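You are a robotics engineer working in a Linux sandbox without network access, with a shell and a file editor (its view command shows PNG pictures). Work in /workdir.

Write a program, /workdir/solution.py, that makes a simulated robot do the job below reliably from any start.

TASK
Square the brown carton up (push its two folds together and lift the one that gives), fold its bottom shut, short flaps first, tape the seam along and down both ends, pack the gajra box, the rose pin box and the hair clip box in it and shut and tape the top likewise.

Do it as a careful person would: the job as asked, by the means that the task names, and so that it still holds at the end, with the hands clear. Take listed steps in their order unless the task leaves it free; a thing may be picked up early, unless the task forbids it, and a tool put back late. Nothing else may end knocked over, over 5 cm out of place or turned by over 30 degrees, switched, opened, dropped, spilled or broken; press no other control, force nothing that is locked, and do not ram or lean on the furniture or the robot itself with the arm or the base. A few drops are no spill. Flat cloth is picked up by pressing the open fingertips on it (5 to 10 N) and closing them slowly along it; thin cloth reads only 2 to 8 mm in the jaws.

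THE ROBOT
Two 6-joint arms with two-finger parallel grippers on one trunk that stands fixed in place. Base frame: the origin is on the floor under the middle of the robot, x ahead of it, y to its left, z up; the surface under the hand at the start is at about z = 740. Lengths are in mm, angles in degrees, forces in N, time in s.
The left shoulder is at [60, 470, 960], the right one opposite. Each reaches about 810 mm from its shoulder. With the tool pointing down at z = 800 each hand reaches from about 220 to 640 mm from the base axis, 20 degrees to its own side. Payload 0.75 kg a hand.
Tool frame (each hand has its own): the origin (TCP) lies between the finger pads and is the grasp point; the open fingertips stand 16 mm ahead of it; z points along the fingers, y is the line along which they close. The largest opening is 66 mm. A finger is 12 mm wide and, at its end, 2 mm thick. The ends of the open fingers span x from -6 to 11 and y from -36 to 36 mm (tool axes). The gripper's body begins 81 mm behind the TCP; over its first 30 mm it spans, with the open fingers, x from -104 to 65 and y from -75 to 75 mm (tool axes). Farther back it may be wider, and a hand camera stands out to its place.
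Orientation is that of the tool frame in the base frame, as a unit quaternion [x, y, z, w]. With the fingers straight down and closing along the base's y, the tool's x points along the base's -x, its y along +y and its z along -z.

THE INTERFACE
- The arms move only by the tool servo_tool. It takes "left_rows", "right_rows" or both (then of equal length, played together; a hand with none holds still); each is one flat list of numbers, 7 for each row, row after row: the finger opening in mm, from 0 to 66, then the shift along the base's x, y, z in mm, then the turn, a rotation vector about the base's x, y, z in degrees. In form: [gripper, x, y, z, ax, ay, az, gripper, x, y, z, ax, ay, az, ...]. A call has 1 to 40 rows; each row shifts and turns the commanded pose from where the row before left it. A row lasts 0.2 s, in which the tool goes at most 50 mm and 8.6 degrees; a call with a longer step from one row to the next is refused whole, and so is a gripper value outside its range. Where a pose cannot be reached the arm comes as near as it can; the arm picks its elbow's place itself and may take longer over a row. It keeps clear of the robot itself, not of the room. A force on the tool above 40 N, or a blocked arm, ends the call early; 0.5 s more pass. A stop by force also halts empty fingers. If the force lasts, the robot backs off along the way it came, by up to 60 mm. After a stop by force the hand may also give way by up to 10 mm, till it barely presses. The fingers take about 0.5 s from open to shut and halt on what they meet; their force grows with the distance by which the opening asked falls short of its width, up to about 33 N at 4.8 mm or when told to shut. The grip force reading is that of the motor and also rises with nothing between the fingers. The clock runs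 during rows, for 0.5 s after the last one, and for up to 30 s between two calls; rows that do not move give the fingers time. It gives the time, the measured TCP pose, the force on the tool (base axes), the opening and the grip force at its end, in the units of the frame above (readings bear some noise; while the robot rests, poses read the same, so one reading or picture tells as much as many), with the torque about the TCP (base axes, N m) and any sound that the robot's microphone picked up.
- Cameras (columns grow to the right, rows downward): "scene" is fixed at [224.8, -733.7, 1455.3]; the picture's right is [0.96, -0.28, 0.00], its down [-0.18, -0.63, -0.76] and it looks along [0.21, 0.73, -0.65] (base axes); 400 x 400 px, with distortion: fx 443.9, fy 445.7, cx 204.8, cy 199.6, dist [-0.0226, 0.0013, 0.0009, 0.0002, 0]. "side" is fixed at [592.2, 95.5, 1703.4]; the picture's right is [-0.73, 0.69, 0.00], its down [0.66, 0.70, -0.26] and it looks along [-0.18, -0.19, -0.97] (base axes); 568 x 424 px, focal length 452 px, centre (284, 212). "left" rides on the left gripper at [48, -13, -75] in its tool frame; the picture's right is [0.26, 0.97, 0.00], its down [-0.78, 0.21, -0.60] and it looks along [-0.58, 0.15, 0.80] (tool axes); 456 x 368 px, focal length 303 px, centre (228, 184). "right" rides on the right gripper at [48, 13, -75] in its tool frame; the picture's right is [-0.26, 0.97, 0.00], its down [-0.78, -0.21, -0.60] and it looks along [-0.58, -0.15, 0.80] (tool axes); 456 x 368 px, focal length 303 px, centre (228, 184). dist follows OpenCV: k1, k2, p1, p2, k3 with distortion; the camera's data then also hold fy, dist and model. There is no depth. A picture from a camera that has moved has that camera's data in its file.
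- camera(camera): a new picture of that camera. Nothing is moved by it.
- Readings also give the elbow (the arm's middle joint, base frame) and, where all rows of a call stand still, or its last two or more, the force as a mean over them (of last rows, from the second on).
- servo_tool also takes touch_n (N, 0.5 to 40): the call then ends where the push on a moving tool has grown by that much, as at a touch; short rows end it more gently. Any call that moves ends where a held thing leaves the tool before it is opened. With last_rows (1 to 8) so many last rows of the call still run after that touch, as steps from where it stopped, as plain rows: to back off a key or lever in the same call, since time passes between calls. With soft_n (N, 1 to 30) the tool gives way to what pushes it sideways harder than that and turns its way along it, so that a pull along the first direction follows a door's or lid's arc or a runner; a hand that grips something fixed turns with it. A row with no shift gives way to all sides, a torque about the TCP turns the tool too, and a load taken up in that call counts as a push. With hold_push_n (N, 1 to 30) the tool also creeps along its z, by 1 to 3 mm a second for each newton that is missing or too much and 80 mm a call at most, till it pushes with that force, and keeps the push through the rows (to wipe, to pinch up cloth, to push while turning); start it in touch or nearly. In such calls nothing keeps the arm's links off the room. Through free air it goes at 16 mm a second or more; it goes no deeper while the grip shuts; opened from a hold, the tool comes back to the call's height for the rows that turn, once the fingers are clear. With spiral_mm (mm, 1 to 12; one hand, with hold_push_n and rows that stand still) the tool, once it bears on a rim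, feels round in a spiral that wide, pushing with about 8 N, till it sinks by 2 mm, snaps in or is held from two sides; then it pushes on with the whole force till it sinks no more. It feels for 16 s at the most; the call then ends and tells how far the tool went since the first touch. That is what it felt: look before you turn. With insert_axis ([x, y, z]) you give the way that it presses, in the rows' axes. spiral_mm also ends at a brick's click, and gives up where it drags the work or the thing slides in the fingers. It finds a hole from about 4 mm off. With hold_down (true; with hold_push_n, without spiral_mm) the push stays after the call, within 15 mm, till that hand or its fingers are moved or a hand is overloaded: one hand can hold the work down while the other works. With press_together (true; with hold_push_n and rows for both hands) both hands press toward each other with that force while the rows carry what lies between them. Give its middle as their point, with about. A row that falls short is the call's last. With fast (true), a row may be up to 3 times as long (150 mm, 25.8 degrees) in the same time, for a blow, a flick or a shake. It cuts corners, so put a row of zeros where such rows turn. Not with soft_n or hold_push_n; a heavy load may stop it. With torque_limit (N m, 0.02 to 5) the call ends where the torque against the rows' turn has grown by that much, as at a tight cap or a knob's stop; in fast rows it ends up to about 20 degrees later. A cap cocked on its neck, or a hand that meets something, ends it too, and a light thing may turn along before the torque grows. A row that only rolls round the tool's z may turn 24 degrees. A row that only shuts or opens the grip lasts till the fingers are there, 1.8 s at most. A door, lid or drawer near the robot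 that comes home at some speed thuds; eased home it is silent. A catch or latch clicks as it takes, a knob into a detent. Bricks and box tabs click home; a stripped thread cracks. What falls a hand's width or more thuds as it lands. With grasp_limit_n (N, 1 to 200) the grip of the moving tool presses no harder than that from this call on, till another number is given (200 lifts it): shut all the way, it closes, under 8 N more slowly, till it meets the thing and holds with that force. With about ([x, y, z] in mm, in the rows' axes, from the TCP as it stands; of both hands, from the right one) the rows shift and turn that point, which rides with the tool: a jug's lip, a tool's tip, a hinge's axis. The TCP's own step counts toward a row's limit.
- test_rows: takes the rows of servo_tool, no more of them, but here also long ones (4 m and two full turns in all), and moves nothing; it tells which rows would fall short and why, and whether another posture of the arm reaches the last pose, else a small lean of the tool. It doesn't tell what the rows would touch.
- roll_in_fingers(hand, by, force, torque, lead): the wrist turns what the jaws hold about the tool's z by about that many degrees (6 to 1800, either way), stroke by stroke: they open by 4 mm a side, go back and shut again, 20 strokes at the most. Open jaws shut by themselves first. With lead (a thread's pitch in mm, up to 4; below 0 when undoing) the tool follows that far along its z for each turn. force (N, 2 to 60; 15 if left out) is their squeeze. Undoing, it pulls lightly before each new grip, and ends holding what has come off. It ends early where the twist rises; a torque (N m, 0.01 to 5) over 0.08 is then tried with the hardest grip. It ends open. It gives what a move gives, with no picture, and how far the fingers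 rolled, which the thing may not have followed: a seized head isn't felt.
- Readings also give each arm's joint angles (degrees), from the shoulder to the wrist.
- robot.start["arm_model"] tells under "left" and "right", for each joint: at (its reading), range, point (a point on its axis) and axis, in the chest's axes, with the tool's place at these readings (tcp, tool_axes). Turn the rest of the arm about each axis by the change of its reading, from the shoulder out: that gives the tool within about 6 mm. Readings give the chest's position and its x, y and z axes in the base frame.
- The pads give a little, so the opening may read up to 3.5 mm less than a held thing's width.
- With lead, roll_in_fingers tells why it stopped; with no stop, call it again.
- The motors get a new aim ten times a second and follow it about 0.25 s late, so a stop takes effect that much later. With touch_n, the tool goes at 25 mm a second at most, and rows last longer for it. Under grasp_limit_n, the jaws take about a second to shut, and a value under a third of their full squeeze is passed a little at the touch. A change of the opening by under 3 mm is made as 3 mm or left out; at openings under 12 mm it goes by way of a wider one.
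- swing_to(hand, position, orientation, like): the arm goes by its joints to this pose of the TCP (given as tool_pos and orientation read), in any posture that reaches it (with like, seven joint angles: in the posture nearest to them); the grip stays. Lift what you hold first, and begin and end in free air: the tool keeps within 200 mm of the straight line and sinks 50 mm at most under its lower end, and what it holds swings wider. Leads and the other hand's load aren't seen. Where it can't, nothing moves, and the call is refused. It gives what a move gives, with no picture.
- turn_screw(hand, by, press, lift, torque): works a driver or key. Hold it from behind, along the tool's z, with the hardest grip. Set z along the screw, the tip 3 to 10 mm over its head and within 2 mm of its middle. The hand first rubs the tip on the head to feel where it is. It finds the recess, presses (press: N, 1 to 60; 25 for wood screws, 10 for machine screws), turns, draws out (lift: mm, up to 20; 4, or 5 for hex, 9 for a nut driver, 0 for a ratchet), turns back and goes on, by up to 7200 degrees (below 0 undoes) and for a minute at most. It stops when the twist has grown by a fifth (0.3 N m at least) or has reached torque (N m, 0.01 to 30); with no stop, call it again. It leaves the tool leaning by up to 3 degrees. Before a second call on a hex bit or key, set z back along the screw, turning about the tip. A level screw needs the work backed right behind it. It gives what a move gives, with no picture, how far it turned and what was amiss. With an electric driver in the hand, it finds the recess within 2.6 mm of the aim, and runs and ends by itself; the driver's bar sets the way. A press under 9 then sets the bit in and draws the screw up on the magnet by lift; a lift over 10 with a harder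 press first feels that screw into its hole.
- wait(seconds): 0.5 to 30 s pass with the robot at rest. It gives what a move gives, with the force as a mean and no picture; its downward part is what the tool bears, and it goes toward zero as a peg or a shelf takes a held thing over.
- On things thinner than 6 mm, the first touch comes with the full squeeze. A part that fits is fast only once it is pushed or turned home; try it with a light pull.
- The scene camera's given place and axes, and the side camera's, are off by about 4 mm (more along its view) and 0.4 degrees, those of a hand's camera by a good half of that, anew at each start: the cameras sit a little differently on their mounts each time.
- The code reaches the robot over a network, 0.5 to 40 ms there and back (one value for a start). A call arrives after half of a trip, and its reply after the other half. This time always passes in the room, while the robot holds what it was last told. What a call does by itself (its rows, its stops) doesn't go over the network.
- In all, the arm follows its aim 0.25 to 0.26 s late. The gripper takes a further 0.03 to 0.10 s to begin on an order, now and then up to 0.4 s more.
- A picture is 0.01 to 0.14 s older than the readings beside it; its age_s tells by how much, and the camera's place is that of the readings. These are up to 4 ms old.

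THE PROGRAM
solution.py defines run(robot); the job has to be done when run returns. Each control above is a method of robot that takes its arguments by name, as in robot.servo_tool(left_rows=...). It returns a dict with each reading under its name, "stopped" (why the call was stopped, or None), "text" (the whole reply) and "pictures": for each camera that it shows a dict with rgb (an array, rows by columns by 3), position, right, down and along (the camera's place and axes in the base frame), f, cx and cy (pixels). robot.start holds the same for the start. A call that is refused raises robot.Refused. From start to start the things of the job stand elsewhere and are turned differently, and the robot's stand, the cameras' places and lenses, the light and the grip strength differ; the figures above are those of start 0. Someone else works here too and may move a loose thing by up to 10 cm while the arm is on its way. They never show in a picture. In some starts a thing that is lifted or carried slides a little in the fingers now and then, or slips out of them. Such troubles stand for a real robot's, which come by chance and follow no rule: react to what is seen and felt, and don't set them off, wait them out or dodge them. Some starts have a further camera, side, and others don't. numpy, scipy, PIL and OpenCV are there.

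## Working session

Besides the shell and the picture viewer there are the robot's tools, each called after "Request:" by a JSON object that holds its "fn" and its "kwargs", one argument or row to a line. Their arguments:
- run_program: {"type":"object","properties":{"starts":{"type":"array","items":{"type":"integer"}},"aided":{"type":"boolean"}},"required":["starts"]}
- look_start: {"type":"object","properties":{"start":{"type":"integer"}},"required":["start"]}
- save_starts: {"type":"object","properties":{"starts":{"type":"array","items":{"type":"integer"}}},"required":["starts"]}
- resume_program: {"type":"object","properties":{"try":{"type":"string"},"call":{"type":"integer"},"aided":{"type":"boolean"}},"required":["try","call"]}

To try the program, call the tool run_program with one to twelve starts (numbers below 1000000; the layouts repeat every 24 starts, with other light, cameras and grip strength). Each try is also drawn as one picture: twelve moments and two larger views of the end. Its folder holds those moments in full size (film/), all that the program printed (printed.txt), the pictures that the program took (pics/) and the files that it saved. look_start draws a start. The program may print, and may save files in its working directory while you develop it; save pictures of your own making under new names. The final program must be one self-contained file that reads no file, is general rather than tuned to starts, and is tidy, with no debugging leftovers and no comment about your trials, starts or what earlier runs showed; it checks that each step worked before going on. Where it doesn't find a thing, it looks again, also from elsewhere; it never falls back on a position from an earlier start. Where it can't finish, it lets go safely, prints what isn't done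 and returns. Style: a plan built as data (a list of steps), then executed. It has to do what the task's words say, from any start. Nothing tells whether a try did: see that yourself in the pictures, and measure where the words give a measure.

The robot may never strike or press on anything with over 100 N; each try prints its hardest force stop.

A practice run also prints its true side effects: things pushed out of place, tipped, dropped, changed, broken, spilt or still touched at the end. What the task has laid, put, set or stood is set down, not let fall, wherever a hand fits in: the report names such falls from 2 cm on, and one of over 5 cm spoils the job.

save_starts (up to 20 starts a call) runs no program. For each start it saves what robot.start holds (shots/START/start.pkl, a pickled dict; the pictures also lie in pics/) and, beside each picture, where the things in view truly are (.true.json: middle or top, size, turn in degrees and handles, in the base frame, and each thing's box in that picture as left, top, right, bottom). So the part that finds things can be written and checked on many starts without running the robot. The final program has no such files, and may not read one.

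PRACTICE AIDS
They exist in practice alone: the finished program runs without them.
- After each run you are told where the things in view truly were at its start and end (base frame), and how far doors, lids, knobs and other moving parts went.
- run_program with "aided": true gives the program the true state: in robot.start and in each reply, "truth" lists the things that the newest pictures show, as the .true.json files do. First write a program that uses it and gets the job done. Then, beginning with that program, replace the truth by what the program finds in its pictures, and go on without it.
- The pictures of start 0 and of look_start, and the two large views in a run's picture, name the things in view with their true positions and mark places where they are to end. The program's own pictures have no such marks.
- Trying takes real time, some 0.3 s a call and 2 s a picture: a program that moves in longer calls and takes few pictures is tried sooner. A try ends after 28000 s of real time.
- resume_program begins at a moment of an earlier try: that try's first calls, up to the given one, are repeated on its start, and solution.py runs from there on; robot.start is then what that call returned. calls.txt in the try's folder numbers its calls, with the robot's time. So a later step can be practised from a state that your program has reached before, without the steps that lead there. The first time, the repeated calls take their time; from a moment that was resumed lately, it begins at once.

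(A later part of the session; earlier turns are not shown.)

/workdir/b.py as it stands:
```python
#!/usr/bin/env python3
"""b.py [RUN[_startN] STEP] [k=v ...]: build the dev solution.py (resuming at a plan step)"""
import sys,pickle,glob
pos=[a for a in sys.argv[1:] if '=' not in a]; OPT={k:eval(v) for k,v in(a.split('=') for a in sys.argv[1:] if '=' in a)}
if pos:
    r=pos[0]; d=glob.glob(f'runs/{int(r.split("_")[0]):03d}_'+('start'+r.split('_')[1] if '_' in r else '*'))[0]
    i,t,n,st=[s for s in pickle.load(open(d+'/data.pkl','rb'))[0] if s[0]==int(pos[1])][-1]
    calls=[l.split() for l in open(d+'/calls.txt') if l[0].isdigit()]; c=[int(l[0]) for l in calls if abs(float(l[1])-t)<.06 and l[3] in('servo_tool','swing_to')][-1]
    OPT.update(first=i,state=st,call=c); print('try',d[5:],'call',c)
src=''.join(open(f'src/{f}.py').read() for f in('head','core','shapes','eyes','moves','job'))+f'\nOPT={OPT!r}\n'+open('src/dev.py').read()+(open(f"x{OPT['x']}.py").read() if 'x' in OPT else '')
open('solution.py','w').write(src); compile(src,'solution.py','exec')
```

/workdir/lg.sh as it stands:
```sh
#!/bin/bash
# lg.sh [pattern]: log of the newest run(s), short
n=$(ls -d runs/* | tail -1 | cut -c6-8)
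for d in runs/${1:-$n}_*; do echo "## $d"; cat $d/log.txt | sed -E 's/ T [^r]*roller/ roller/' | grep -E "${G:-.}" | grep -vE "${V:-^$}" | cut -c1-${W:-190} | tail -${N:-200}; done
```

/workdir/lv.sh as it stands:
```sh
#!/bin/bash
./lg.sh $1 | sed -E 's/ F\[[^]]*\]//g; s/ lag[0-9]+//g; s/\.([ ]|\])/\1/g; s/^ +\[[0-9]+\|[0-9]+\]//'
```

```bash
cd /workdir && cat src/eyes.py
```

```text
# ---------------------------------------------------------------- seeing

# hue of (log R/G, log G/B), how far it may stray either way, and the least saturation
COLOURS = {"carton": (56, 15, 0.22), "gajra box": (-25, 17, 0.2), "hair clip box": (84, 13, 0.35),
           "rose pin box": (152, 30, 0.16), "red": (5, 13, 0.5), "tape": (56, 16, 0.5)}
PLATE = np.array([quad(vec(x, y, 830), X * 60, Y * 100) for x in (112, -8) for y in range(-600, 601, 200)])


def colour_of(thing):
    return {Gun: "red", Nose: "tape", Carton: "carton"}.get(type(thing)) or thing.name


class View:
    """A picture with its camera."""

    def __init__(self, camera, picture, q=None):
        self.camera, self.lens, self.q = camera, picture, q
        self.place(np.zeros(6))
        self.log = np.log(cv2.GaussianBlur(picture["rgb"].astype(np.float32), (0, 0), 0.6) + 6)
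        self.clear = np.ones(self.log.shape[:2], np.float32)
        self.white, self.doubt = np.zeros(3, np.float32), {}

    def place(self, mount, zero=None):
        """Corrects the camera's pose by a shift and a turn on its mount, and by its arm's zero errors."""
        axes = vec(*(self.lens[key] for key in ("right", "down", "along")))
        self.origin, self.axes = self.lens["position"] + mount[:3] @ axes, rmat(mount[3:]) @ axes
        if zero is not None:
            (read, A), (true, B) = (chain(self.camera, q)[:2] for q in (self.q, self.q + zero))
            self.origin, self.axes = true + B @ A.T @ (self.origin - read), self.axes @ A @ B.T

    def project(self, points):
        p = (points - self.origin) @ self.axes.T
        p = p[..., :2] / np.maximum(p[..., 2:], 8)
        r2 = np.minimum((p**2).sum(axis=-1, keepdims=True), 1)
        p = p * (1 + self.lens.get("dist", [0])[0] * r2)
        return p * (self.lens["f"], self.lens.get("fy", self.lens["f"])) + (self.lens["cx"] - 0.5, self.lens["cy"] - 0.5)

    def sample(self, image, points):
        pixels = self.project(points).astype(np.float32)
        return cv2.remap(image, pixels[..., 0], pixels[..., 1], cv2.INTER_LINEAR)

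    def outline(self, faces, corner=(0, 0), shape=None, zoom=1):
        """The mask of these faces in the picture, or in an enlarged window of it."""
        mask = np.zeros(shape or self.clear.shape, np.uint8)
        for face in np.rint(((self.project(faces) - corner + 0.5) * zoom - 0.5) * 16).astype(np.int32):
            cv2.fillConvexPoly(mask, face, 1, shift=4)
        return mask

    def hide(self, points, radius):
        """Leaves out what balls round these points cover."""
        for pixel, depth in zip(self.project(points), (points - self.origin) @ self.axes[2]):
            if depth > radius:
                cv2.circle(self.clear, tuple(pixel.astype(int).tolist()), int(self.lens["f"] * radius / depth + 1), 0, -1)

    def hide_arm(self, hand, q, opening):
        tip, R, places, _ = chain(hand, q)
        for a, b, radius in ((places[0] - Z * 110, places[0], 70), (places[0], places[2], 60),
                             (places[2], places[3], 45), (places[3], tip - R[:, 2] * 110, 42)):
            self.hide(np.linspace(a, b, 10), radius)
        points = tip + hand_points(opening) @ R.T
        self.hide(points[:30], 12)
        self.hide(points[30:], 24)

    def evidence(self, colour):
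        """For each pixel, from 1 where it has this colour to -1 where it has not; 0 where it tells nothing."""
        hue, stray, least = COLOURS[colour]
        r, g, b = np.moveaxis(self.log - self.white, 2, 0)
        along, across = (r - g) * cos(hue) + (g - b) * sin(hue), (g - b) * cos(hue) - (r - g) * sin(hue)
        bright = (self.log - self.white).mean(axis=2) * (colour in BOXES)
        least = least * np.clip(1 - 2 * bright, 0.5, 1)
        match = np.minimum((along - least) / (0.5 * least), (along * sin(stray) + 0.03 - np.abs(across)) / 0.05)
        glare = ((self.log.max(axis=2) > np.log(250)) | (bright > 0.3)) & (match < 0)
        known = self.clear * ~glare * ~self.doubt.get(colour, np.False_)
        return (np.clip(match, -1, 1) * known).astype(np.float32)

    def rim(self, thing, reach):
        """Points on a thing's outline, in its own axes, with the outline's normal and the pixel where its colour ends."""
        corners, evidence = thing.corners(), self.evidence(colour_of(thing))
        depths, pixels = (corners - self.origin) @ self.axes[2], self.project(corners)
        if depths.min() < 30:
            return []
        hull, found = cv2.convexHull(pixels.astype(np.float32), returnPoints=False)[:, 0], []
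        span = int(reach * self.lens["f"] / depths.mean()) + 5
        for i, j in zip(hull, np.roll(hull, -1)):
            count = min(int(np.linalg.norm(pixels[j] - pixels[i]) / 7), 14)
            for point in np.linspace(corners[i], corners[j], 2 * count + 1)[1::2]:
                normal = unit(pixels[j] - pixels[i])[::-1] * (1, -1)
                line = np.float32(self.project(point) + np.arange(-span, span, 0.25)[:, None] * normal)
                values = cv2.remap(evidence, line[None, :, 0], line[None, :, 1], cv2.INTER_LINEAR)[0]
                drop = np.convolve(values, np.arange(-14, 15).clip(-1, 1) / 28, "valid")
                if drop.max() > 0.7:
                    found.append(((point - thing.at()) @ rot(Z, thing.yaw), normal, line[14 + drop.argmax()]))
        return [np.array(column) for column in zip(*found)]


class Match:
    """Scores poses of a thing by how much of its colour they cover in some views."""

    def __init__(self, views, thing, reach):
        self.windows = []
        for view in views:
            evidence = view.evidence(colour_of(thing))
            scale = view.lens["f"] / np.linalg.norm(thing.at() - view.origin)
            pixels, size = view.project(thing.faces()).reshape(-1, 2), evidence.shape[::-1]
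            low = np.clip(pixels.min(axis=0) - reach * scale, 0, size).astype(int)
            high = np.clip(pixels.max(axis=0) + reach * scale, 0, size).astype(int)
            if (high - low).min() > 3:
                zoom = int(np.clip(350 // (high - low).max(), 1, 4))
                window = cv2.resize(evidence[low[1]:high[1], low[0]:high[0]], None, fx=zoom, fy=zoom)
                self.windows.append((view, low, zoom, window / (zoom * scale)**2))

    def score(self, thing, measure=lambda values: values):
        faces = thing.faces()
        return sum(float(measure(window[view.outline(faces, low, window.shape, zoom) > 0]).sum())
                   for view, low, zoom, window in self.windows)

    def share(self, thing):
        """The share of the thing's visible area that has its colour, and that area in mm²."""
        area = self.score(thing, np.abs)
        return 0.5 + 0.5 * self.score(thing) / (area + 1), area

    def climb(self, thing, step, least=0.4, keys=("x", "y", "yaw"), pull=0.1):
        """The best pose nearby; what the views leave open stays as it was."""
        def value(shift):
            moved = replace(thing, **{key: getattr(thing, key) + d for key, d in zip(keys, shift)})
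            return self.score(moved) - pull * shift @ shift, moved

        shift = np.zeros(len(keys))
        best, found = value(shift)
        while step >= least:
            before = best
            for move in np.concatenate([np.eye(len(keys)), -np.eye(len(keys))]) * step:
                score, moved = value(shift + move)
                if score > best:
                    best, found, shift = score, moved, shift + move
            step /= 1 if best > before else 2
        return found


def floor_grid(yaw, along, across, z=TABLE):
    return az(yaw) * along[:, None, None] + az(yaw + 90) * across[None, :, None] + Z * z


class Eyes:
    """Finds the things in the cameras' pictures."""

    def __init__(self, rig):
        self.rig = rig
        self.fixed = [name for name in ("side", "scene") if name in rig.robot.start["pictures"]]
        self.white, self.doubt = {}, {}
        self.mount = {name: np.zeros(6) for name in (*HANDS, *self.fixed)}
        self.first = [self.view(hand, rig.robot.start["pictures"].get(hand)) for hand in HANDS]

    def view(self, camera, picture=None):
        picture = picture or self.rig.robot.camera(camera=camera)["pictures"][camera]
        view = View(camera, picture, self.rig.read_angles(camera) if camera in HANDS else None)
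        view.place(self.mount[camera], self.rig.zero.get(camera))
        for hand in HANDS:
            if camera != hand:
                view.hide_arm(hand, self.rig.angles(hand), self.rig.width(hand))
        view.clear[view.outline(PLATE) > 0] = 0
        if camera not in self.white:
            grid = floor_grid(0, np.arange(260, 620, 6), np.arange(-520, 160, 6))
            colours = view.sample(view.log, grid)[view.sample(view.clear, grid) > 0.9]
            grey = colours[(np.ptp(colours, axis=1) < 0.3) & (colours.mean(axis=1) > np.log(85))]
            self.white[camera] = np.median(grey, axis=0) if len(grey) > 30 else np.full(3, 5, np.float32)
        view.white, view.doubt = self.white[camera], self.doubt.get(camera, {})
        if camera in HANDS:
            brightest, grey = view.log.max(axis=2), np.ptp(view.log - view.white, axis=2) < 0.45
            view.clear[brightest < view.log.mean() - np.where(grey, 0.3, 0.8)] = 0
        return view

    def views(self):
        return [self.view(camera) for camera in self.fixed]

    def steps(self, views, yaw, along, across):
        """For each view, the change of colour in the direction yaw over the table's plane, and where it is known."""
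        grid = floor_grid(yaw, along, across)
        for view in views:
            plain = view.clear * (np.ptp(view.log - view.white, axis=2) < 0.35)
            layers = np.dstack([view.log, plain])
            near, far = (np.mean([view.sample(layers, grid + az(yaw) * d * side) for d in (3, 8, 13)], axis=0)
                         for side in (-1, 1))
            yield (far - near)[..., :3], (near[..., 3] > 0.9) & (far[..., 3] > 0.6)

    def find_leaflet(self, views):
        along, across, found = np.arange(440, 760, 2.0), np.arange(-620, 260, 5.0), []
        for yaw in range(-14, 15, 2):
            rise = sum((np.clip(step.mean(axis=2), -0.1, 0.25) - 0.06) * known
                       for step, known in self.steps(views, yaw, along, across))
            rise = cv2.blur(rise, (84, 3), borderType=cv2.BORDER_CONSTANT)[:, 42:-42]
            i, j = np.unravel_index(rise.argmax(), rise.shape)
            found.append((rise.max(), *(az(yaw) * along[i] + az(yaw + 90) * across[j + 42])[:2], yaw))
        return Leaflet(*max(found)[1:])

    def find_edge(self, views, yaw, along, across):
        """How far toward yaw the table's top goes."""
        strength = 0
        for step, known in self.steps(views, yaw, along, across):
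            step = np.dstack([np.clip(step.mean(axis=2), -0.2, 0.2), 4 * np.clip(np.diff(step, axis=2), -0.05, 0.05)])
            strength = strength + np.sqrt(np.sum(cv2.blur(step * known[..., None], (15, 1))**2, axis=2)).sum(axis=1)
        strength = np.maximum(strength - np.median(strength), 0)
        first = np.argmax(strength > 0.7 * strength.max())
        return along[first + np.argmax(strength[first:first + 5])]

    def search(self, views, things, region):
        """The best of these shapes anywhere in a region of the table, or None."""
        xs, ys = np.arange(*region[0], 6.0), np.arange(*region[1], 6.0)
        size = things[0].corners()
        grid = floor_grid(0, xs, ys, size[:, 2].mean())
        seen = sum(view.sample(np.maximum(view.evidence(colour_of(things[0])), 0), grid) for view in views)
        seen = cv2.GaussianBlur(seen, (0, 0), size[:, :2].std(axis=0).mean() / 10)
        i, j = np.unravel_index(seen.argmax(), seen.shape)
        starts = [replace(thing, x=xs[i] + thing.x, y=ys[j] + thing.y) for thing in things]
        match = Match(views, starts[0], 110)
        found = max((match.climb(start, 16, 4, pull=0) for start in starts), key=match.score)
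        found = self.refine(views, found)
        for view in views if len(views) > 1 else ():
            found = found or self.search([view], things, region)
        return found

    def refine(self, views, thing, keys=("x", "y", "yaw"), step=4):
        """The pose near the given one, or None where the thing is not seen there."""
        match = Match(views, thing, 25 + 6 * step)
        found = match.climb(thing, step, keys=keys)
        share, area = match.share(found)
        return found if share > 0.55 and area > 1200 else None

    def out_of_view(self, hand):
        """A resting pose in which the arm hides little of the table."""
        grid, options = floor_grid(0, np.arange(250, 620, 20), np.arange(-600, 250, 20), 780), []
        for waist in (-40, -20, 0, 20):
            q = vec(waist, -22, 112, 0, 90, 0)
            views = [View(camera, self.rig.robot.start["pictures"][camera]) for camera in self.fixed]
            for view in views:
                view.hide_arm(hand, q, 66)
            options.append((sum(view.sample(view.clear, grid).mean() for view in views) - abs(waist - 10) / 4000, waist, q))
        return Way(*chain(hand, max(options)[2])[:2], 66)

    def calibrate(self, views, things):
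        """Finds the errors of the arms' joints and of the cameras' mounts from outlines seen from many sides.
        The things' poses, and how far blur moves each one's outline, are found along with them."""
        spread = np.concatenate([(1.3, 0.7, 0.7, 3.5, 2.5, 3)] * 2 + [(1.5, 1.5, 2, 0.2, 0.2, 0.2)] * 2
                                + [(3, 3, 5, 0.3, 0.3, 0.3)] * len(self.fixed) + [(12, 12, 5, 1)] * len(things))

        def arrange(x):
            zeros, mounts, shifts = np.split(x, (12, len(x) - 4 * len(things)))
            zeros, mounts = dict(zip(HANDS, zeros.reshape(-1, 6))), dict(zip(self.mount, mounts.reshape(-1, 6)))
            for view in views:
                view.place(mounts[view.camera], zeros.get(view.camera))
            return zeros, mounts, [(replace(thing, x=thing.x + dx, y=thing.y + dy, yaw=thing.yaw + turn), blur)
                                   for thing, (dx, dy, turn, blur) in zip(things, shifts.reshape(-1, 4))]

        def misses(x, rims):
            frames, parts = [(thing.at(), rot(Z, -thing.yaw), blur) for thing, blur in arrange(x)[2]], [4 * x / spread]
            for view, i, points, normals, pixels in rims:
                origin, axes, blur = frames[i]
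                parts.append(np.sum((view.project(origin + points @ axes) - pixels) * normals, axis=1) + blur)
            return np.concatenate(parts)

        def loss(z):
            """Outlying points count less; the expected spread counts in full."""
            soft = np.where(np.arange(len(z)) < len(spread), 0, z) + 1
            return np.array([2 * z / (1 + soft**0.5), soft**-0.5, np.where(soft > 1, -0.5 * soft**-1.5, 0)])

        x = np.zeros(len(spread))
        for reach in (45, 20, 10, 5):
            rims = [(view, i, *rim) for i, (thing, _) in enumerate(arrange(x)[2]) for view in views
                    if (rim := view.rim(thing, reach))]
            x = least_squares(misses, x, args=(rims,), loss=loss, f_scale=reach / 4, x_scale=spread, max_nfev=8).x
        zeros, self.mount, _ = arrange(x)
        for hand in HANDS:
            self.rig.set_zero(hand, zeros[hand])

    def learn_background(self, views, carton):
        """Notes what else has the carton's colour."""
        for view in views:
            brown = np.uint8(view.evidence("carton") > 0)
            brown[cv2.dilate(view.outline(carton.faces()), np.ones((9, 9))) > 0] = 0
            self.doubt[view.camera] = {"carton": cv2.dilate(brown, np.ones((3, 3))) > 0}

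    def close_look(self, hand, thing):
        """Where a thing is as the hand's own camera sees it; None if it is no longer there."""
        seen = self.refine([self.view(hand)], thing)
        return seen if seen and seen.apart(thing) < 25 else None

    def sight_along(self, carton):
        """Lines the camera of the left hand, which holds the carton's near end, up with the far end.
        Returns a function that finds the gun's nose over the seam in that camera."""
        empty = self.view("left")
        far = carton.at(-LENGTH / 2, 0, carton.hinge("left")[0][2])
        match = Match([empty], Box(*far[:2], carton.yaw, "carton", vec(10, WIDTH, CARD), far[2]), 70)
        turn = match.climb(Turned(0, 0, 0, carton, empty.origin), 4, 0.1, pull=1).turn()
        doubt = cv2.dilate(np.uint8(empty.evidence("tape") > 0), np.ones((5, 5))) > 0

        def find(nose):
            view = self.view("left")
            change = view.log - empty.log
            sheen = (np.abs(change - np.median(change, axis=(0, 1))).max(axis=2) > 0.3) & (view.evidence("tape") < 0)
            view.axes, view.doubt = view.axes @ turn, {"tape": doubt | sheen}
            match = Match([view], nose, 130)
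            found = max((match.climb(replace(nose, aside=aside, swing=aside / 3.3), 8, keys=("aside", "z", "swing"))
                         for aside in range(-75, 76, 25)), key=match.score)
            share, area = match.share(found)
            return found if share > 0.7 and area > 500 else None
        return find
```

```bash
cd /workdir && sed -n 556,580p src/job.py && ./lv.sh 095 | tail -60 && ls runs/095_start2 runs/095_start2/pics | head -80
```

```text
    def put_gun(self):
        way = self.gun_grip
        above = way.shifted(Z * 160)
        self.glide("right", TURNING[:1:-1], 0, GUN_WEIGHT)
        self.rig.swing("right", TURNING[1], GUN_WEIGHT)
        self.glide("right", [TURNING[0], joints("right", above.tip, above.R)], 0, GUN_WEIGHT)
        self.must(right=[way.shifted(Z * 25, 0, GUN_WEIGHT), way.shifted(0, 0)], step=8, rest=2)
        self.release("right", 55)
        self.back_off("right", 80)
        self.rest("right")

    def roller(self, along, height, lean, aside=0, skew=0, tilt=0):
        """The waypoint that puts the gun's roller over the seam, along and above its middle. Skew turns the gun about
        the vertical, and tilt raises the fingers by so much at most toward the level."""
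        carton, t = self.carton, az(self.carton.yaw)
        G = rot(Z, skew) @ gun_axes(t, lean)
        G = rot(t, np.clip(np.degrees(np.arcsin((G @ self.gun_hold.R)[2, 2])) - 4, -tilt, 0)) @ G
        place = carton.at(along, aside, carton.hinge("left")[0][2] + CARD + height)
        return Way(place + G @ self.gun_hold.tip, G @ self.gun_hold.R, 0, GUN_WEIGHT)

    def aim_gun(self, find):
        """The gun pivots in the fingers, so where its roller is has to be seen."""
        for height in (45, 32, 32, 32):
            self.must(right=self.roller(-70, height, 15), step=12, turn=4, rest=1, free=0.7)
            expected = Nose(*self.carton.at(-70)[:2], self.carton.yaw, self.carton.hinge("left")[0][2] + CARD + height, 15)
  roll_wall 1 0 rips 2 g23
== 11 put the tape gun back [579|225] R[348 -64 1148] e[3 -2 2] g23 roller[12 -16 42] lean9 sw13 tw2 rel[-3 -10 6] in[-200 34 -20]
== 12 push the carton aside [615|234] T 368,-22,164 sh91 f90,90,90,90
  carton 368,-24,166 sh89 f90,90,90,90 err 0,-2,3 T 368,-22,164 sh91 f90,90,90,90
  carton 350,-100,168 sh89 f90,90,90,90 err -7,-40,2 T 358,-60,166 sh91 f90,90,90,90
== 13 turn the carton over [634|241] T 358,-60,166 sh91 f90,90,90,90
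  carton 348,-100,168 sh89 f90,90,90,90 err -10,-40,2 T 358,-60,166 sh91 f90,90,90,90
  carton 358,-96,174 sh90 f0,0,0,0 err 2,1,-0 T 356,-98,174 sh89 f-0,-0,0,1
== 14 open a long flap wide [679|254] T 356,-98,174 sh89 f-0,-0,0,1
  carton 358,-96,174 sh90 f0,0,0,0 err 2,1,-0 T 356,-98,174 sh89 f-0,-0,0,1
  carton 371,-229,162 sh90 f0,0,0,-64 err 4,1,-2 T 367,-230,164 sh89 f-0,-0,0,-67
== 15 hand the gajra box over [736|272] T 367,-230,164 sh89 f-0,-0,0,-67
  box gajra 329,240,1 err 0,-2,0
  box gajra 329,240,1 err 0,-2,0
  close left gajra 330,240,1 err 2,-2,0
  box gajra 330,12,-80 err 2,-2,-0
== 16 pack the gajra box [766|288] T 367,-230,164 sh89 f-0,-0,0,-67
  carton 371,-229,162 sh90 f0,0,0,-64 err 4,1,-2 T 367,-230,164 sh89 f-0,-0,0,-67
  box gajra 330,12,-80 err 2,-2,-0
  close right gajra 329,10,100 err 1,-4,0
== 17 hand the hair clip box over [804|305] T 367,-230,164 sh89 f-0,-0,0,-67
  box hair  584,135,80 err 2,-2,0
  box hair  584,135,80 err 2,-2,0
  close left hair  584,135,80 err 0,-2,0
  box hair  312,22,-41 err -0,-2,0
== 18 pack the hair clip box [846|323] T 367,-230,164 sh89 f-0,-0,0,-67
  carton 371,-229,162 sh90 f0,0,0,-64 err 4,1,-2 T 367,-230,164 sh89 f-0,-0,0,-67
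  box hair  312,22,-41 err -0,-2,0
  close right hair  309,22,-42 err -3,-2,-0
== 19 hand the rose pin box over [883|340] T 367,-230,164 sh89 f-0,-0,0,-67
  box rose  457,242,0 err 0,-1,0
  box rose  457,242,180 err 0,-1,0
  close left rose  460,242,180 err 2,-1,0
  box rose  317,16,-40 err 1,-2,0
== 20 pack the rose pin box [920|357] T 367,-230,164 sh89 f-0,-0,0,-67
  carton 371,-230,162 sh90 f0,0,0,-64 err 4,0,-2 T 367,-230,164 sh89 f-0,-0,0,-67
  box rose  317,16,-40 err 1,-2,0
  close right rose  316,15,140 err -0,-3,0
== 21 fold the top's short flaps [959|375] T 367,-230,164 sh89 f-0,-0,0,-67
  carton 371,-229,162 sh90 f0,0,0,-64 err 4,1,-2 T 367,-230,164 sh89 f-0,-0,0,-67
  carton 366,-226,162 sh90 f70,0,0,-64 err 3,2,-2 T 364,-228,164 sh89 f74,-0,0,-67
== 22 raise the long flap again [1013|395] T 374,-229,163 sh89 f74,-0,74,-67
  carton 378,-229,162 sh90 f70,0,70,-64 err 4,0,-1 T 374,-229,163 sh89 f74,-0,74,-67
  carton 376,-20,160 sh90 f70,0,70,-11 err 2,1,-2 T 374,-22,162 sh89 f74,1,74,-11
== 23 shut the top's long flaps [1071|412] T 374,-22,162 sh89 f74,1,74,-11
  carton 376,-20,160 sh90 f70,0,70,-11 err 2,1,-2 T 374,-22,162 sh89 f74,1,74,-11
  carton 382,-13,170 sh90 f90,90,90,90 err 0,-0,-1 T 382,-12,171 sh89 f90,90,90,0
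== 24 tack the top's seam [1121|430] T 382,-12,171 sh89 f90,90,90,0
  gun red t 441,-416,16 err 3,1,1
  nose -24,4 sw-4 382,-12,171 sh89 f90,90,90,0 roller[-65 27 43] lean14 sw8 tw-1 rel[ 0 -16 1] in[-186 34 -16]
  nose 2,-10 sw4 382,-12,171 sh89 f90,90,90,0 roller[-63 -1 17] lean13 sw-0 tw1 rel[ 0 -16 1] in[-185 34 -16]
  nose 0,-2 sw6 382,-12,171 sh89 f90,90,90,0 roller[-63 -0 25] lean13 sw-0 tw0 rel[ 0 -16 1] in[-185 34 -16]
  roll_top (-8, -60, -120) 0 rips 0 g22
  roll_top (-8, -60, -120) 18 rips 0 g22
  roll_top (-8, -60, -120) -18 rips 0 g22
  roll_top (-8, -60, -120) 36 rips 0 g22
  roll_top (-8, -60, -120) -36 rips 0 g22
!! FAILED Trouble("the tape does not stick to the seam's far half") ['run:1856', 'tack_seam:1554', 'until_taped:1542']
[1222|486] R[505 22 1070] e[2 1 0] g22 roller[-111 53 29] lean8 sw5 tw-2 rel[ 2 -20 2] in[-196 33 -17]
real 1069s
runs/095_start2:
calls.txt
data.pkl
film
film.png
log.txt
pics
printed.txt
solution.py

runs/095_start2/pics:
195_left.json
195_left.png
196_right.json
196_right.png
197_left.json
197_left.png
198_side.json
198_side.png
199_scene.json
199_scene.png
210_left.json
210_left.png
212_left.json
212_left.png
223_side.json
223_side.png
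224_scene.json
224_scene.png
227_side.json
227_side.png
228_scene.json
228_scene.png
229_left.json
229_left.png
237_side.json
237_side.png
238_scene.json
238_scene.png
239_left.json
239_left.png
250_side.json
250_side.png
251_scene.json
251_scene.png
252_left.json
252_left.png
276_side.json
276_side.png
277_scene.json
277_scene.png
281_side.json
281_side.png
282_scene.json
282_scene.png
283_side.json
283_side.png
284_scene.json
284_scene.png
295_side.json
295_side.png
296_scene.json
296_scene.png
297_side.json
297_side.png
298_scene.json
298_scene.png
314_side.json
314_side.png
315_scene.json
315_scene.png
316_side.json
316_side.png
317_scene.json
317_scene.png
318_side.json
318_side.png
319_scene.json
319_scene.png
321_left.json
```

```bash
cd /workdir && ./b.py 95 23 last=23 verbose=2 cam="'scene'"
```

```text
try 095_start2 call 410
```

Request:
{"fn": "resume_program", "kwargs": {
  "try": "095_start2",
  "call": 410,
  "aided": true
}}

```text
start 2: the program ran to its end; ended at 1121 s after 31 calls; force stops 0; side effects: carton front top is still touched; carton back top is still touched; picture: runs/096_start2/film.png
truly, at the start (base frame, mm): brown carton middle [415.0, -110.0, 742.0], turned -98.0 degrees; gajra box middle [347.0, 162.0, 758.0], turned -63.0 degrees; brown carton inside top [376.0, -105.0, 813.0], turned -98.0 degrees; rose pin box middle [447.0, 85.0, 755.0], turned 90.0 degrees; hair clip box middle [583.0, 137.0, 757.0], turned 79.0 degrees; brown carton left bottom flap middle [342.0, -69.0, 748.0], turned to 0.0 degrees (shut 90.0, open 0.0); brown carton front bottom flap middle [334.0, -99.0, 742.0], turned to 0.0 degrees (shut 90.0, open 0.0); brown carton back bottom flap middle [314.0, -237.0, 751.0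], turned to 0.0 degrees (shut 90.0, open 0.0); brown carton left wall middle [419.0, -80.0, 748.0], turned to 2.0 degrees (shut 90.0, open 0.0); brown carton back wall middle [395.0, -249.0, 751.0], turned to 178.0 degrees (shut 90.0, open 0.0); brown carton left top flap middle [496.0, -91.0, 748.0], turned to 0.0 degrees (shut 90.0, open 0.0); brown carton front top flap middle [495.0, -122.0, 742.0], turned to 0.0 degrees (shut 90.0, open 0.0); brown carton back top flap middle [475.0, -260.0, 751.0], turned to 0.0 degrees (shut 90.0, open 0.0); red tape gun middle [427.0, -432.0, 769.0], turned 4.0 degrees; carton leaflet middle [724.0, -231.0, 873.0], turned -96.0 degrees
truly, at the end (base frame, mm): brown carton middle [342.0, -57.0, 787.0], turned 161.0 degrees; brown carton right top flap middle [304.0, 32.0, 829.0], turned to 90.0 degrees (shut 90.0, open 0.0); brown carton front top flap middle [354.0, -23.0, 833.0], turned to 90.3 degrees (shut 90.0, open 0.0); brown carton right wall middle [271.0, 44.0, 787.0], turned to 90.7 degrees (shut 90.0, open 0.0); brown carton back top flap middle [380.0, 45.0, 835.0], turned to 87.6 degrees (shut 90.0, open 0.0); brown carton back wall middle [391.0, 78.0, 787.0], turned to 89.3 degrees (shut 90.0, open 0.0); brown carton left top flap middle [430.0, -11.0, 829.0], turned to 90.0 degrees (shut 90.0, open 0.0); brown carton left wall middle [463.0, -23.0, 787.0], turned to 90.7 degrees (shut 90.0, open 0.0); red tape gun middle [438.0, -417.0, 769.0], turned 15.0 degrees; silk kerchief middle [463.0, -641.0, 765.0], its own corners [[355.0, -660.0, 804.0], [375.0, -545.0, 740.0], [603.0, -679.0, 741.0], [513.0, -765.0, 776.0]], 27% lying open
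truly, parts that move: brown carton left bottom flap turns from 90 (shut) to 0 (open) degrees: 0 at the start, 0 to 90 on the way, 89.7 at the end; brown carton front bottom flap turns from 90 (shut) to 0 (open) degrees: 0 at the start, 0 to 90.2 on the way, 90 at the end; brown carton back bottom flap turns from 90 (shut) to 0 (open) degrees: 0 at the start, 0 to 90.4 on the way, 90 at the end; brown carton left wall turns from 90 (shut) to 0 (open) degrees: 2 at the start, 2 to 90.8 on the way, 90.7 at the end; brown carton back wall turns from 90 (shut) to 0 (open) degrees: 178 at the start, 89.2 to 178 on the way, 89.3 at the end; brown carton left top flap turns from 90 (shut) to 0 (open) degrees: 0 at the start, -0.7 to 129.4 on the way, 90 at the end; brown carton front top flap turns from 90 (shut) to 0 (open) degrees: 0 at the start, -0.5 to 90.3 on the way, 90.3 at the end; brown carton back top flap turns from 90 (shut) to 0 (open) degrees: 0 at the start, -118.2 to 87.6 on the way, 87.6 at the end
```

```bash
cd /workdir && ./lg.sh 096 | cut -c1-200; ls runs/096_start2/pics; cat mont.py
```

```text
## runs/096_start2
== 23 shut the top's long flaps [1071|412] T 374,-22,162 sh89 f74,1,74,-11
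  carton 376,-20,160 sh90 f70,0,70,-11 err 2,1,-2 T 374,-22,162 sh89 f74,1,74,-11
   [1088|418] L[353 72 869] e[2 0 0] F[-1 1 1] g44 R[376 -31 820] e[4 -1 2] F[-3 -4 2] g66 T 374,-12,159 sh89 f92,1,102,-11
   [1089|420] L[357 73 868] e[6 2 -1] F[-2 4 1] g3 R[378 -33 819] e[5 -3 1] F[-1 -6 2] g65 T 374,-16,160 sh89 f93,1,102,-10
   [1094|422] L[343 43 855] e[3 2 -1] F[-1 3 4] g3 R[378 -32 820] e[5 -2 2] F[-1 -5 3] g66 T 374,-16,160 sh89 f92,1,102,50
   [1097|424] L[342 42 856] e[1 1 0] F[0 4 3] g3 R[345 -120 885] e[1 -3 -3] F[0 0 2] g66 T 372,-18,160 sh89 f86,1,87,50
   [1100|426] L[341 42 854] e[1 1 -2] F[1 8 8] g3 lag25 R[363 -63 878] e[-1 -1 -3] F[-2 -6 4] g66 T 374,-16,161 sh89 f86,38,88,53
   [1103|428] L[344 47 853] e[4 6 -3] F[-1 5 0] g3 R[380 -42 860] e[8 -2 18] F[-7 -15 30] g66 lag25 T 383,-6,167 sh89 f88,62,88,55
   [1104|430] L[345 49 852] e[4 7 -5] F[-1 3 -1] g22 lag26 R[381 -43 853] e[9 -3 11] F[-3 -7 23] g66 T 383,-8,170 sh89 f89,70,88,36
   [1106|432] L[275 39 887] e[0 -1 0] F[0 -4 -3] g22 R[378 -46 837] e[6 -5 -6] F[1 0 11] g66 T 378,-12,173 sh89 f90,90,90,7
   [1109|434] L[312 25 908] e[1 -2 1] F[-2 4 2] g66 R[378 -45 837] e[6 -5 -6] F[1 -2 10] g66 T 378,-12,173 sh89 f90,90,90,7
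   [1113|436] L[294 -1 839] e[-9 -7 -3] F[1 -7 15] g64 R[361 -33 837] e[-11 7 -5] F[-1 4 9] g65 T 367,11,162 sh89 f90,90,90,88
   [1116|438] L[294 -1 839] e[-9 -7 -3] F[0 -6 16] g65 R[329 -158 931] e[0 0 -1] F[1 3 0] g66 T 366,10,162 sh89 f90,90,90,88
  carton 366,11,161 sh90 f90,90,90,90 err -0,0,-1 T 366,10,162 sh89 f90,90,90,88
== END [1121|441] L[294 -1 839] e[-9 -7 -3] F[0 -6 16] g65 T 366,10,162 sh89 f90,90,90,88
real 75s
465_left.json
465_left.png
466_right.json
466_right.png
467_side.json
467_side.png
468_scene.json
468_scene.png
472_scene.json
472_scene.png
474_scene.json
474_scene.png
476_scene.json
476_scene.png
478_scene.json
478_scene.png
480_scene.json
480_scene.png
482_scene.json
482_scene.png
484_scene.json
484_scene.png
486_scene.json
486_scene.png
488_scene.json
488_scene.png
490_scene.json
490_scene.png
492_scene.json
492_scene.png
494_side.json
494_side.png
495_scene.json
495_scene.png
#!/usr/bin/env python3
"""mont.py out cols scale files..."""
import sys,cv2,numpy as np,os
out,cols,sc=sys.argv[1],int(sys.argv[2]),float(sys.argv[3])
ims=[]
for f in sys.argv[4:]:
    im=cv2.imread(f)
    im=cv2.resize(im,None,fx=sc,fy=sc,interpolation=cv2.INTER_CUBIC if sc>1 else cv2.INTER_AREA)
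    cv2.putText(im,os.path.basename(f)[:-4],(4,16),0,0.55,(0,255,255),2)
    ims.append(im)
H=max(i.shape[0] for i in ims);W=max(i.shape[1] for i in ims)
rows=(len(ims)+cols-1)//cols
M=np.zeros((rows*H,cols*W,3),np.uint8)
for k,i in enumerate(ims):
    M[k//cols*H:k//cols*H+i.shape[0],k%cols*W:k%cols*W+i.shape[1]]=i
cv2.imwrite(out,M)
```

```bash
cd /workdir && cat t10.py | head -40; ls runs/095_start2/pics/*.png | sed 's/.*\///' | tr '\n' ' '; echo; cat runs/095_start2/calls.txt | sed -n 225,250p | cut -c1-100
```

```text
import numpy as np,pickle,sys,glob,lay,json,time
from PIL import Image
from scipy.optimize import least_squares
np.set_printoptions(precision=1,suppress=True,linewidth=200)
exec(''.join(open(f'src/{f}.py').read() for f in('head','core','shapes','eyes','moves','job')))
class Bot:
    def __init__(s,st): s.start=st
def load(d):
    SN,SH=pickle.load(open(d+'/data.pkl','rb')); fs=sorted(f for f in glob.glob(d+'/pics/*.png') if '/000_' not in f and '/50' not in f); out=[]
    assert len(fs)==len(SH),(len(fs),len(SH))
    for f,(n,cam,r,T) in zip(fs,SH):
        p=json.load(open(f[:-3]+'json')); p['rgb']=np.array(Image.open(f).convert('RGB')); out.append((cam,r,p,T))
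    return out
def moved(view,hand,q,d):
    (a,A),(b,B)=chain(hand,q)[:2],chain(hand,q+d)[:2]
    return lambda P:(P-b)@B@A.T+a
def rim(view,thing,back,reach):
    corners=thing.faces().reshape(-1,3); px=view.project(back(corners))
    if ((back(corners)-view.origin)@view.axes[2]).min()<30: return []
    hull=cv2.convexHull(px.astype(np.float32),returnPoints=False)[:,0]; ev=view.evidence(colour_of(thing)); out=[]
    steps=np.arange(-reach-4,reach+4.1,.5)
    for i,j in zip(hull,np.roll(hull,-1)):
        L=np.linalg.norm(px[j]-px[i])
        if L<12: continue
        n=unit(px[j]-px[i])[::-1]*(1,-1); k=int(min(L/10,12)); P=corners[i]+(corners[j]-corners[i])*((np.arange(k)+.5)/k)[:,None]
        line=(view.project(back(P))[:,None]+steps[:,None]*n).astype(np.float32)
        v=cv2.remap(ev,line[...,0],line[...,1],cv2.INTER_LINEAR); step=cv2.filter2D(v,-1,np.r_[np.ones(8),0,-np.ones(8)][None]/16)[:,8:-8]
        for p,l,s in zip(P,line,step):
            if s.max()>.7: out.append((p,n,l[8+s.argmax()]))
    return out
def run(d):
    n=int(d.split('start')[1]); st=pickle.load(open(f'shots/{n}/start.pkl','rb')); rig=Rig(Bot(st)); eyes=Eyes(rig); T=lay.layout(n)
    things=[Box(*T[b]['centre'][:2],T[b]['yaw'],b,BOXES[b]) for b in BOXES]
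    t=T['brown carton left wall']; u=np.cross(Z,-vec(*t['axis'])); c=vec(*t['pivot'])-u*30; things.append(Carton(c[0],c[1],wrap(azimuth(u)+90,180)-90))
    looks=[]
    for cam,r,p,_ in [(h,st,st['pictures'][h],0) for h in HANDS]+load(d):
        if cam in HANDS:
            rig.reading=r; looks.append((cam,joints(cam,*rig.pose(cam),rig.angles(cam)),eyes.view(cam,p)))
    return looks,things
SD=vec(.6,.6,.6,2,2,3)
195_left.png 196_right.png 197_left.png 198_side.png 199_scene.png 210_left.png 212_left.png 223_side.png 224_scene.png 227_side.png 228_scene.png 229_left.png 237_side.png 238_scene.png 239_left.png 250_side.png 251_scene.png 252_left.png 276_side.png 277_scene.png 281_side.png 282_scene.png 283_side.png 284_scene.png 295_side.png 296_scene.png 297_side.png 298_scene.png 314_side.png 315_scene.png 316_side.png 317_scene.png 318_side.png 319_scene.png 321_left.png 330_side.png 331_scene.png 332_side.png 333_scene.png 334_side.png 335_scene.png 337_right.png 349_side.png 350_scene.png 351_side.png 352_scene.png 354_left.png 365_side.png 366_scene.png 367_side.png 368_scene.png 369_side.png 370_scene.png 372_right.png 384_side.png 385_scene.png 386_side.png 387_scene.png 390_left.png 399_side.png 400_scene.png 401_side.png 402_scene.png 403_side.png 404_scene.png 407_right.png 419_side.png 420_scene.png 429_side.png 430_scene.png 439_side.png 440_scene.png 455_side.png 456_scene.png 457_side.png 458_scene.png 473_side.png 474_scene.png 475_left.png 476_side.png 477_scene.png 487_left.png 489_left.png 491_left.png 530_side.png 531_scene.png 
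225 579.4 s servo_tool
226 581.1 s servo_tool
227 585.4 s servo_tool
228 586.9 s swing_to
229 593.9 s servo_tool
230 599.0 s servo_tool
231 600.5 s servo_tool
232 602.2 s servo_tool
233 608.3 s servo_tool
234 615.1 s servo_tool
235 615.1 s camera
236 615.1 s camera
237 621.9 s servo_tool
238 627.4 s servo_tool
239 634.0 s servo_tool
240 634.0 s camera
241 634.0 s camera
242 634.1 s camera
243 634.1 s camera
244 640.2 s servo_tool
245 646.1 s servo_tool
246 648.5 s servo_tool
247 656.1 s servo_tool
248 659.2 s servo_tool
249 661.7 s servo_tool
250 669.7 s servo_tool
```

```bash
cd /workdir && P=runs/095_start2/pics; ./mont.py v/a.png 2 1.2 $P/276_side.png $P/277_scene.png $P/281_side.png $P/282_scene.png
```

```text
(no output)
```

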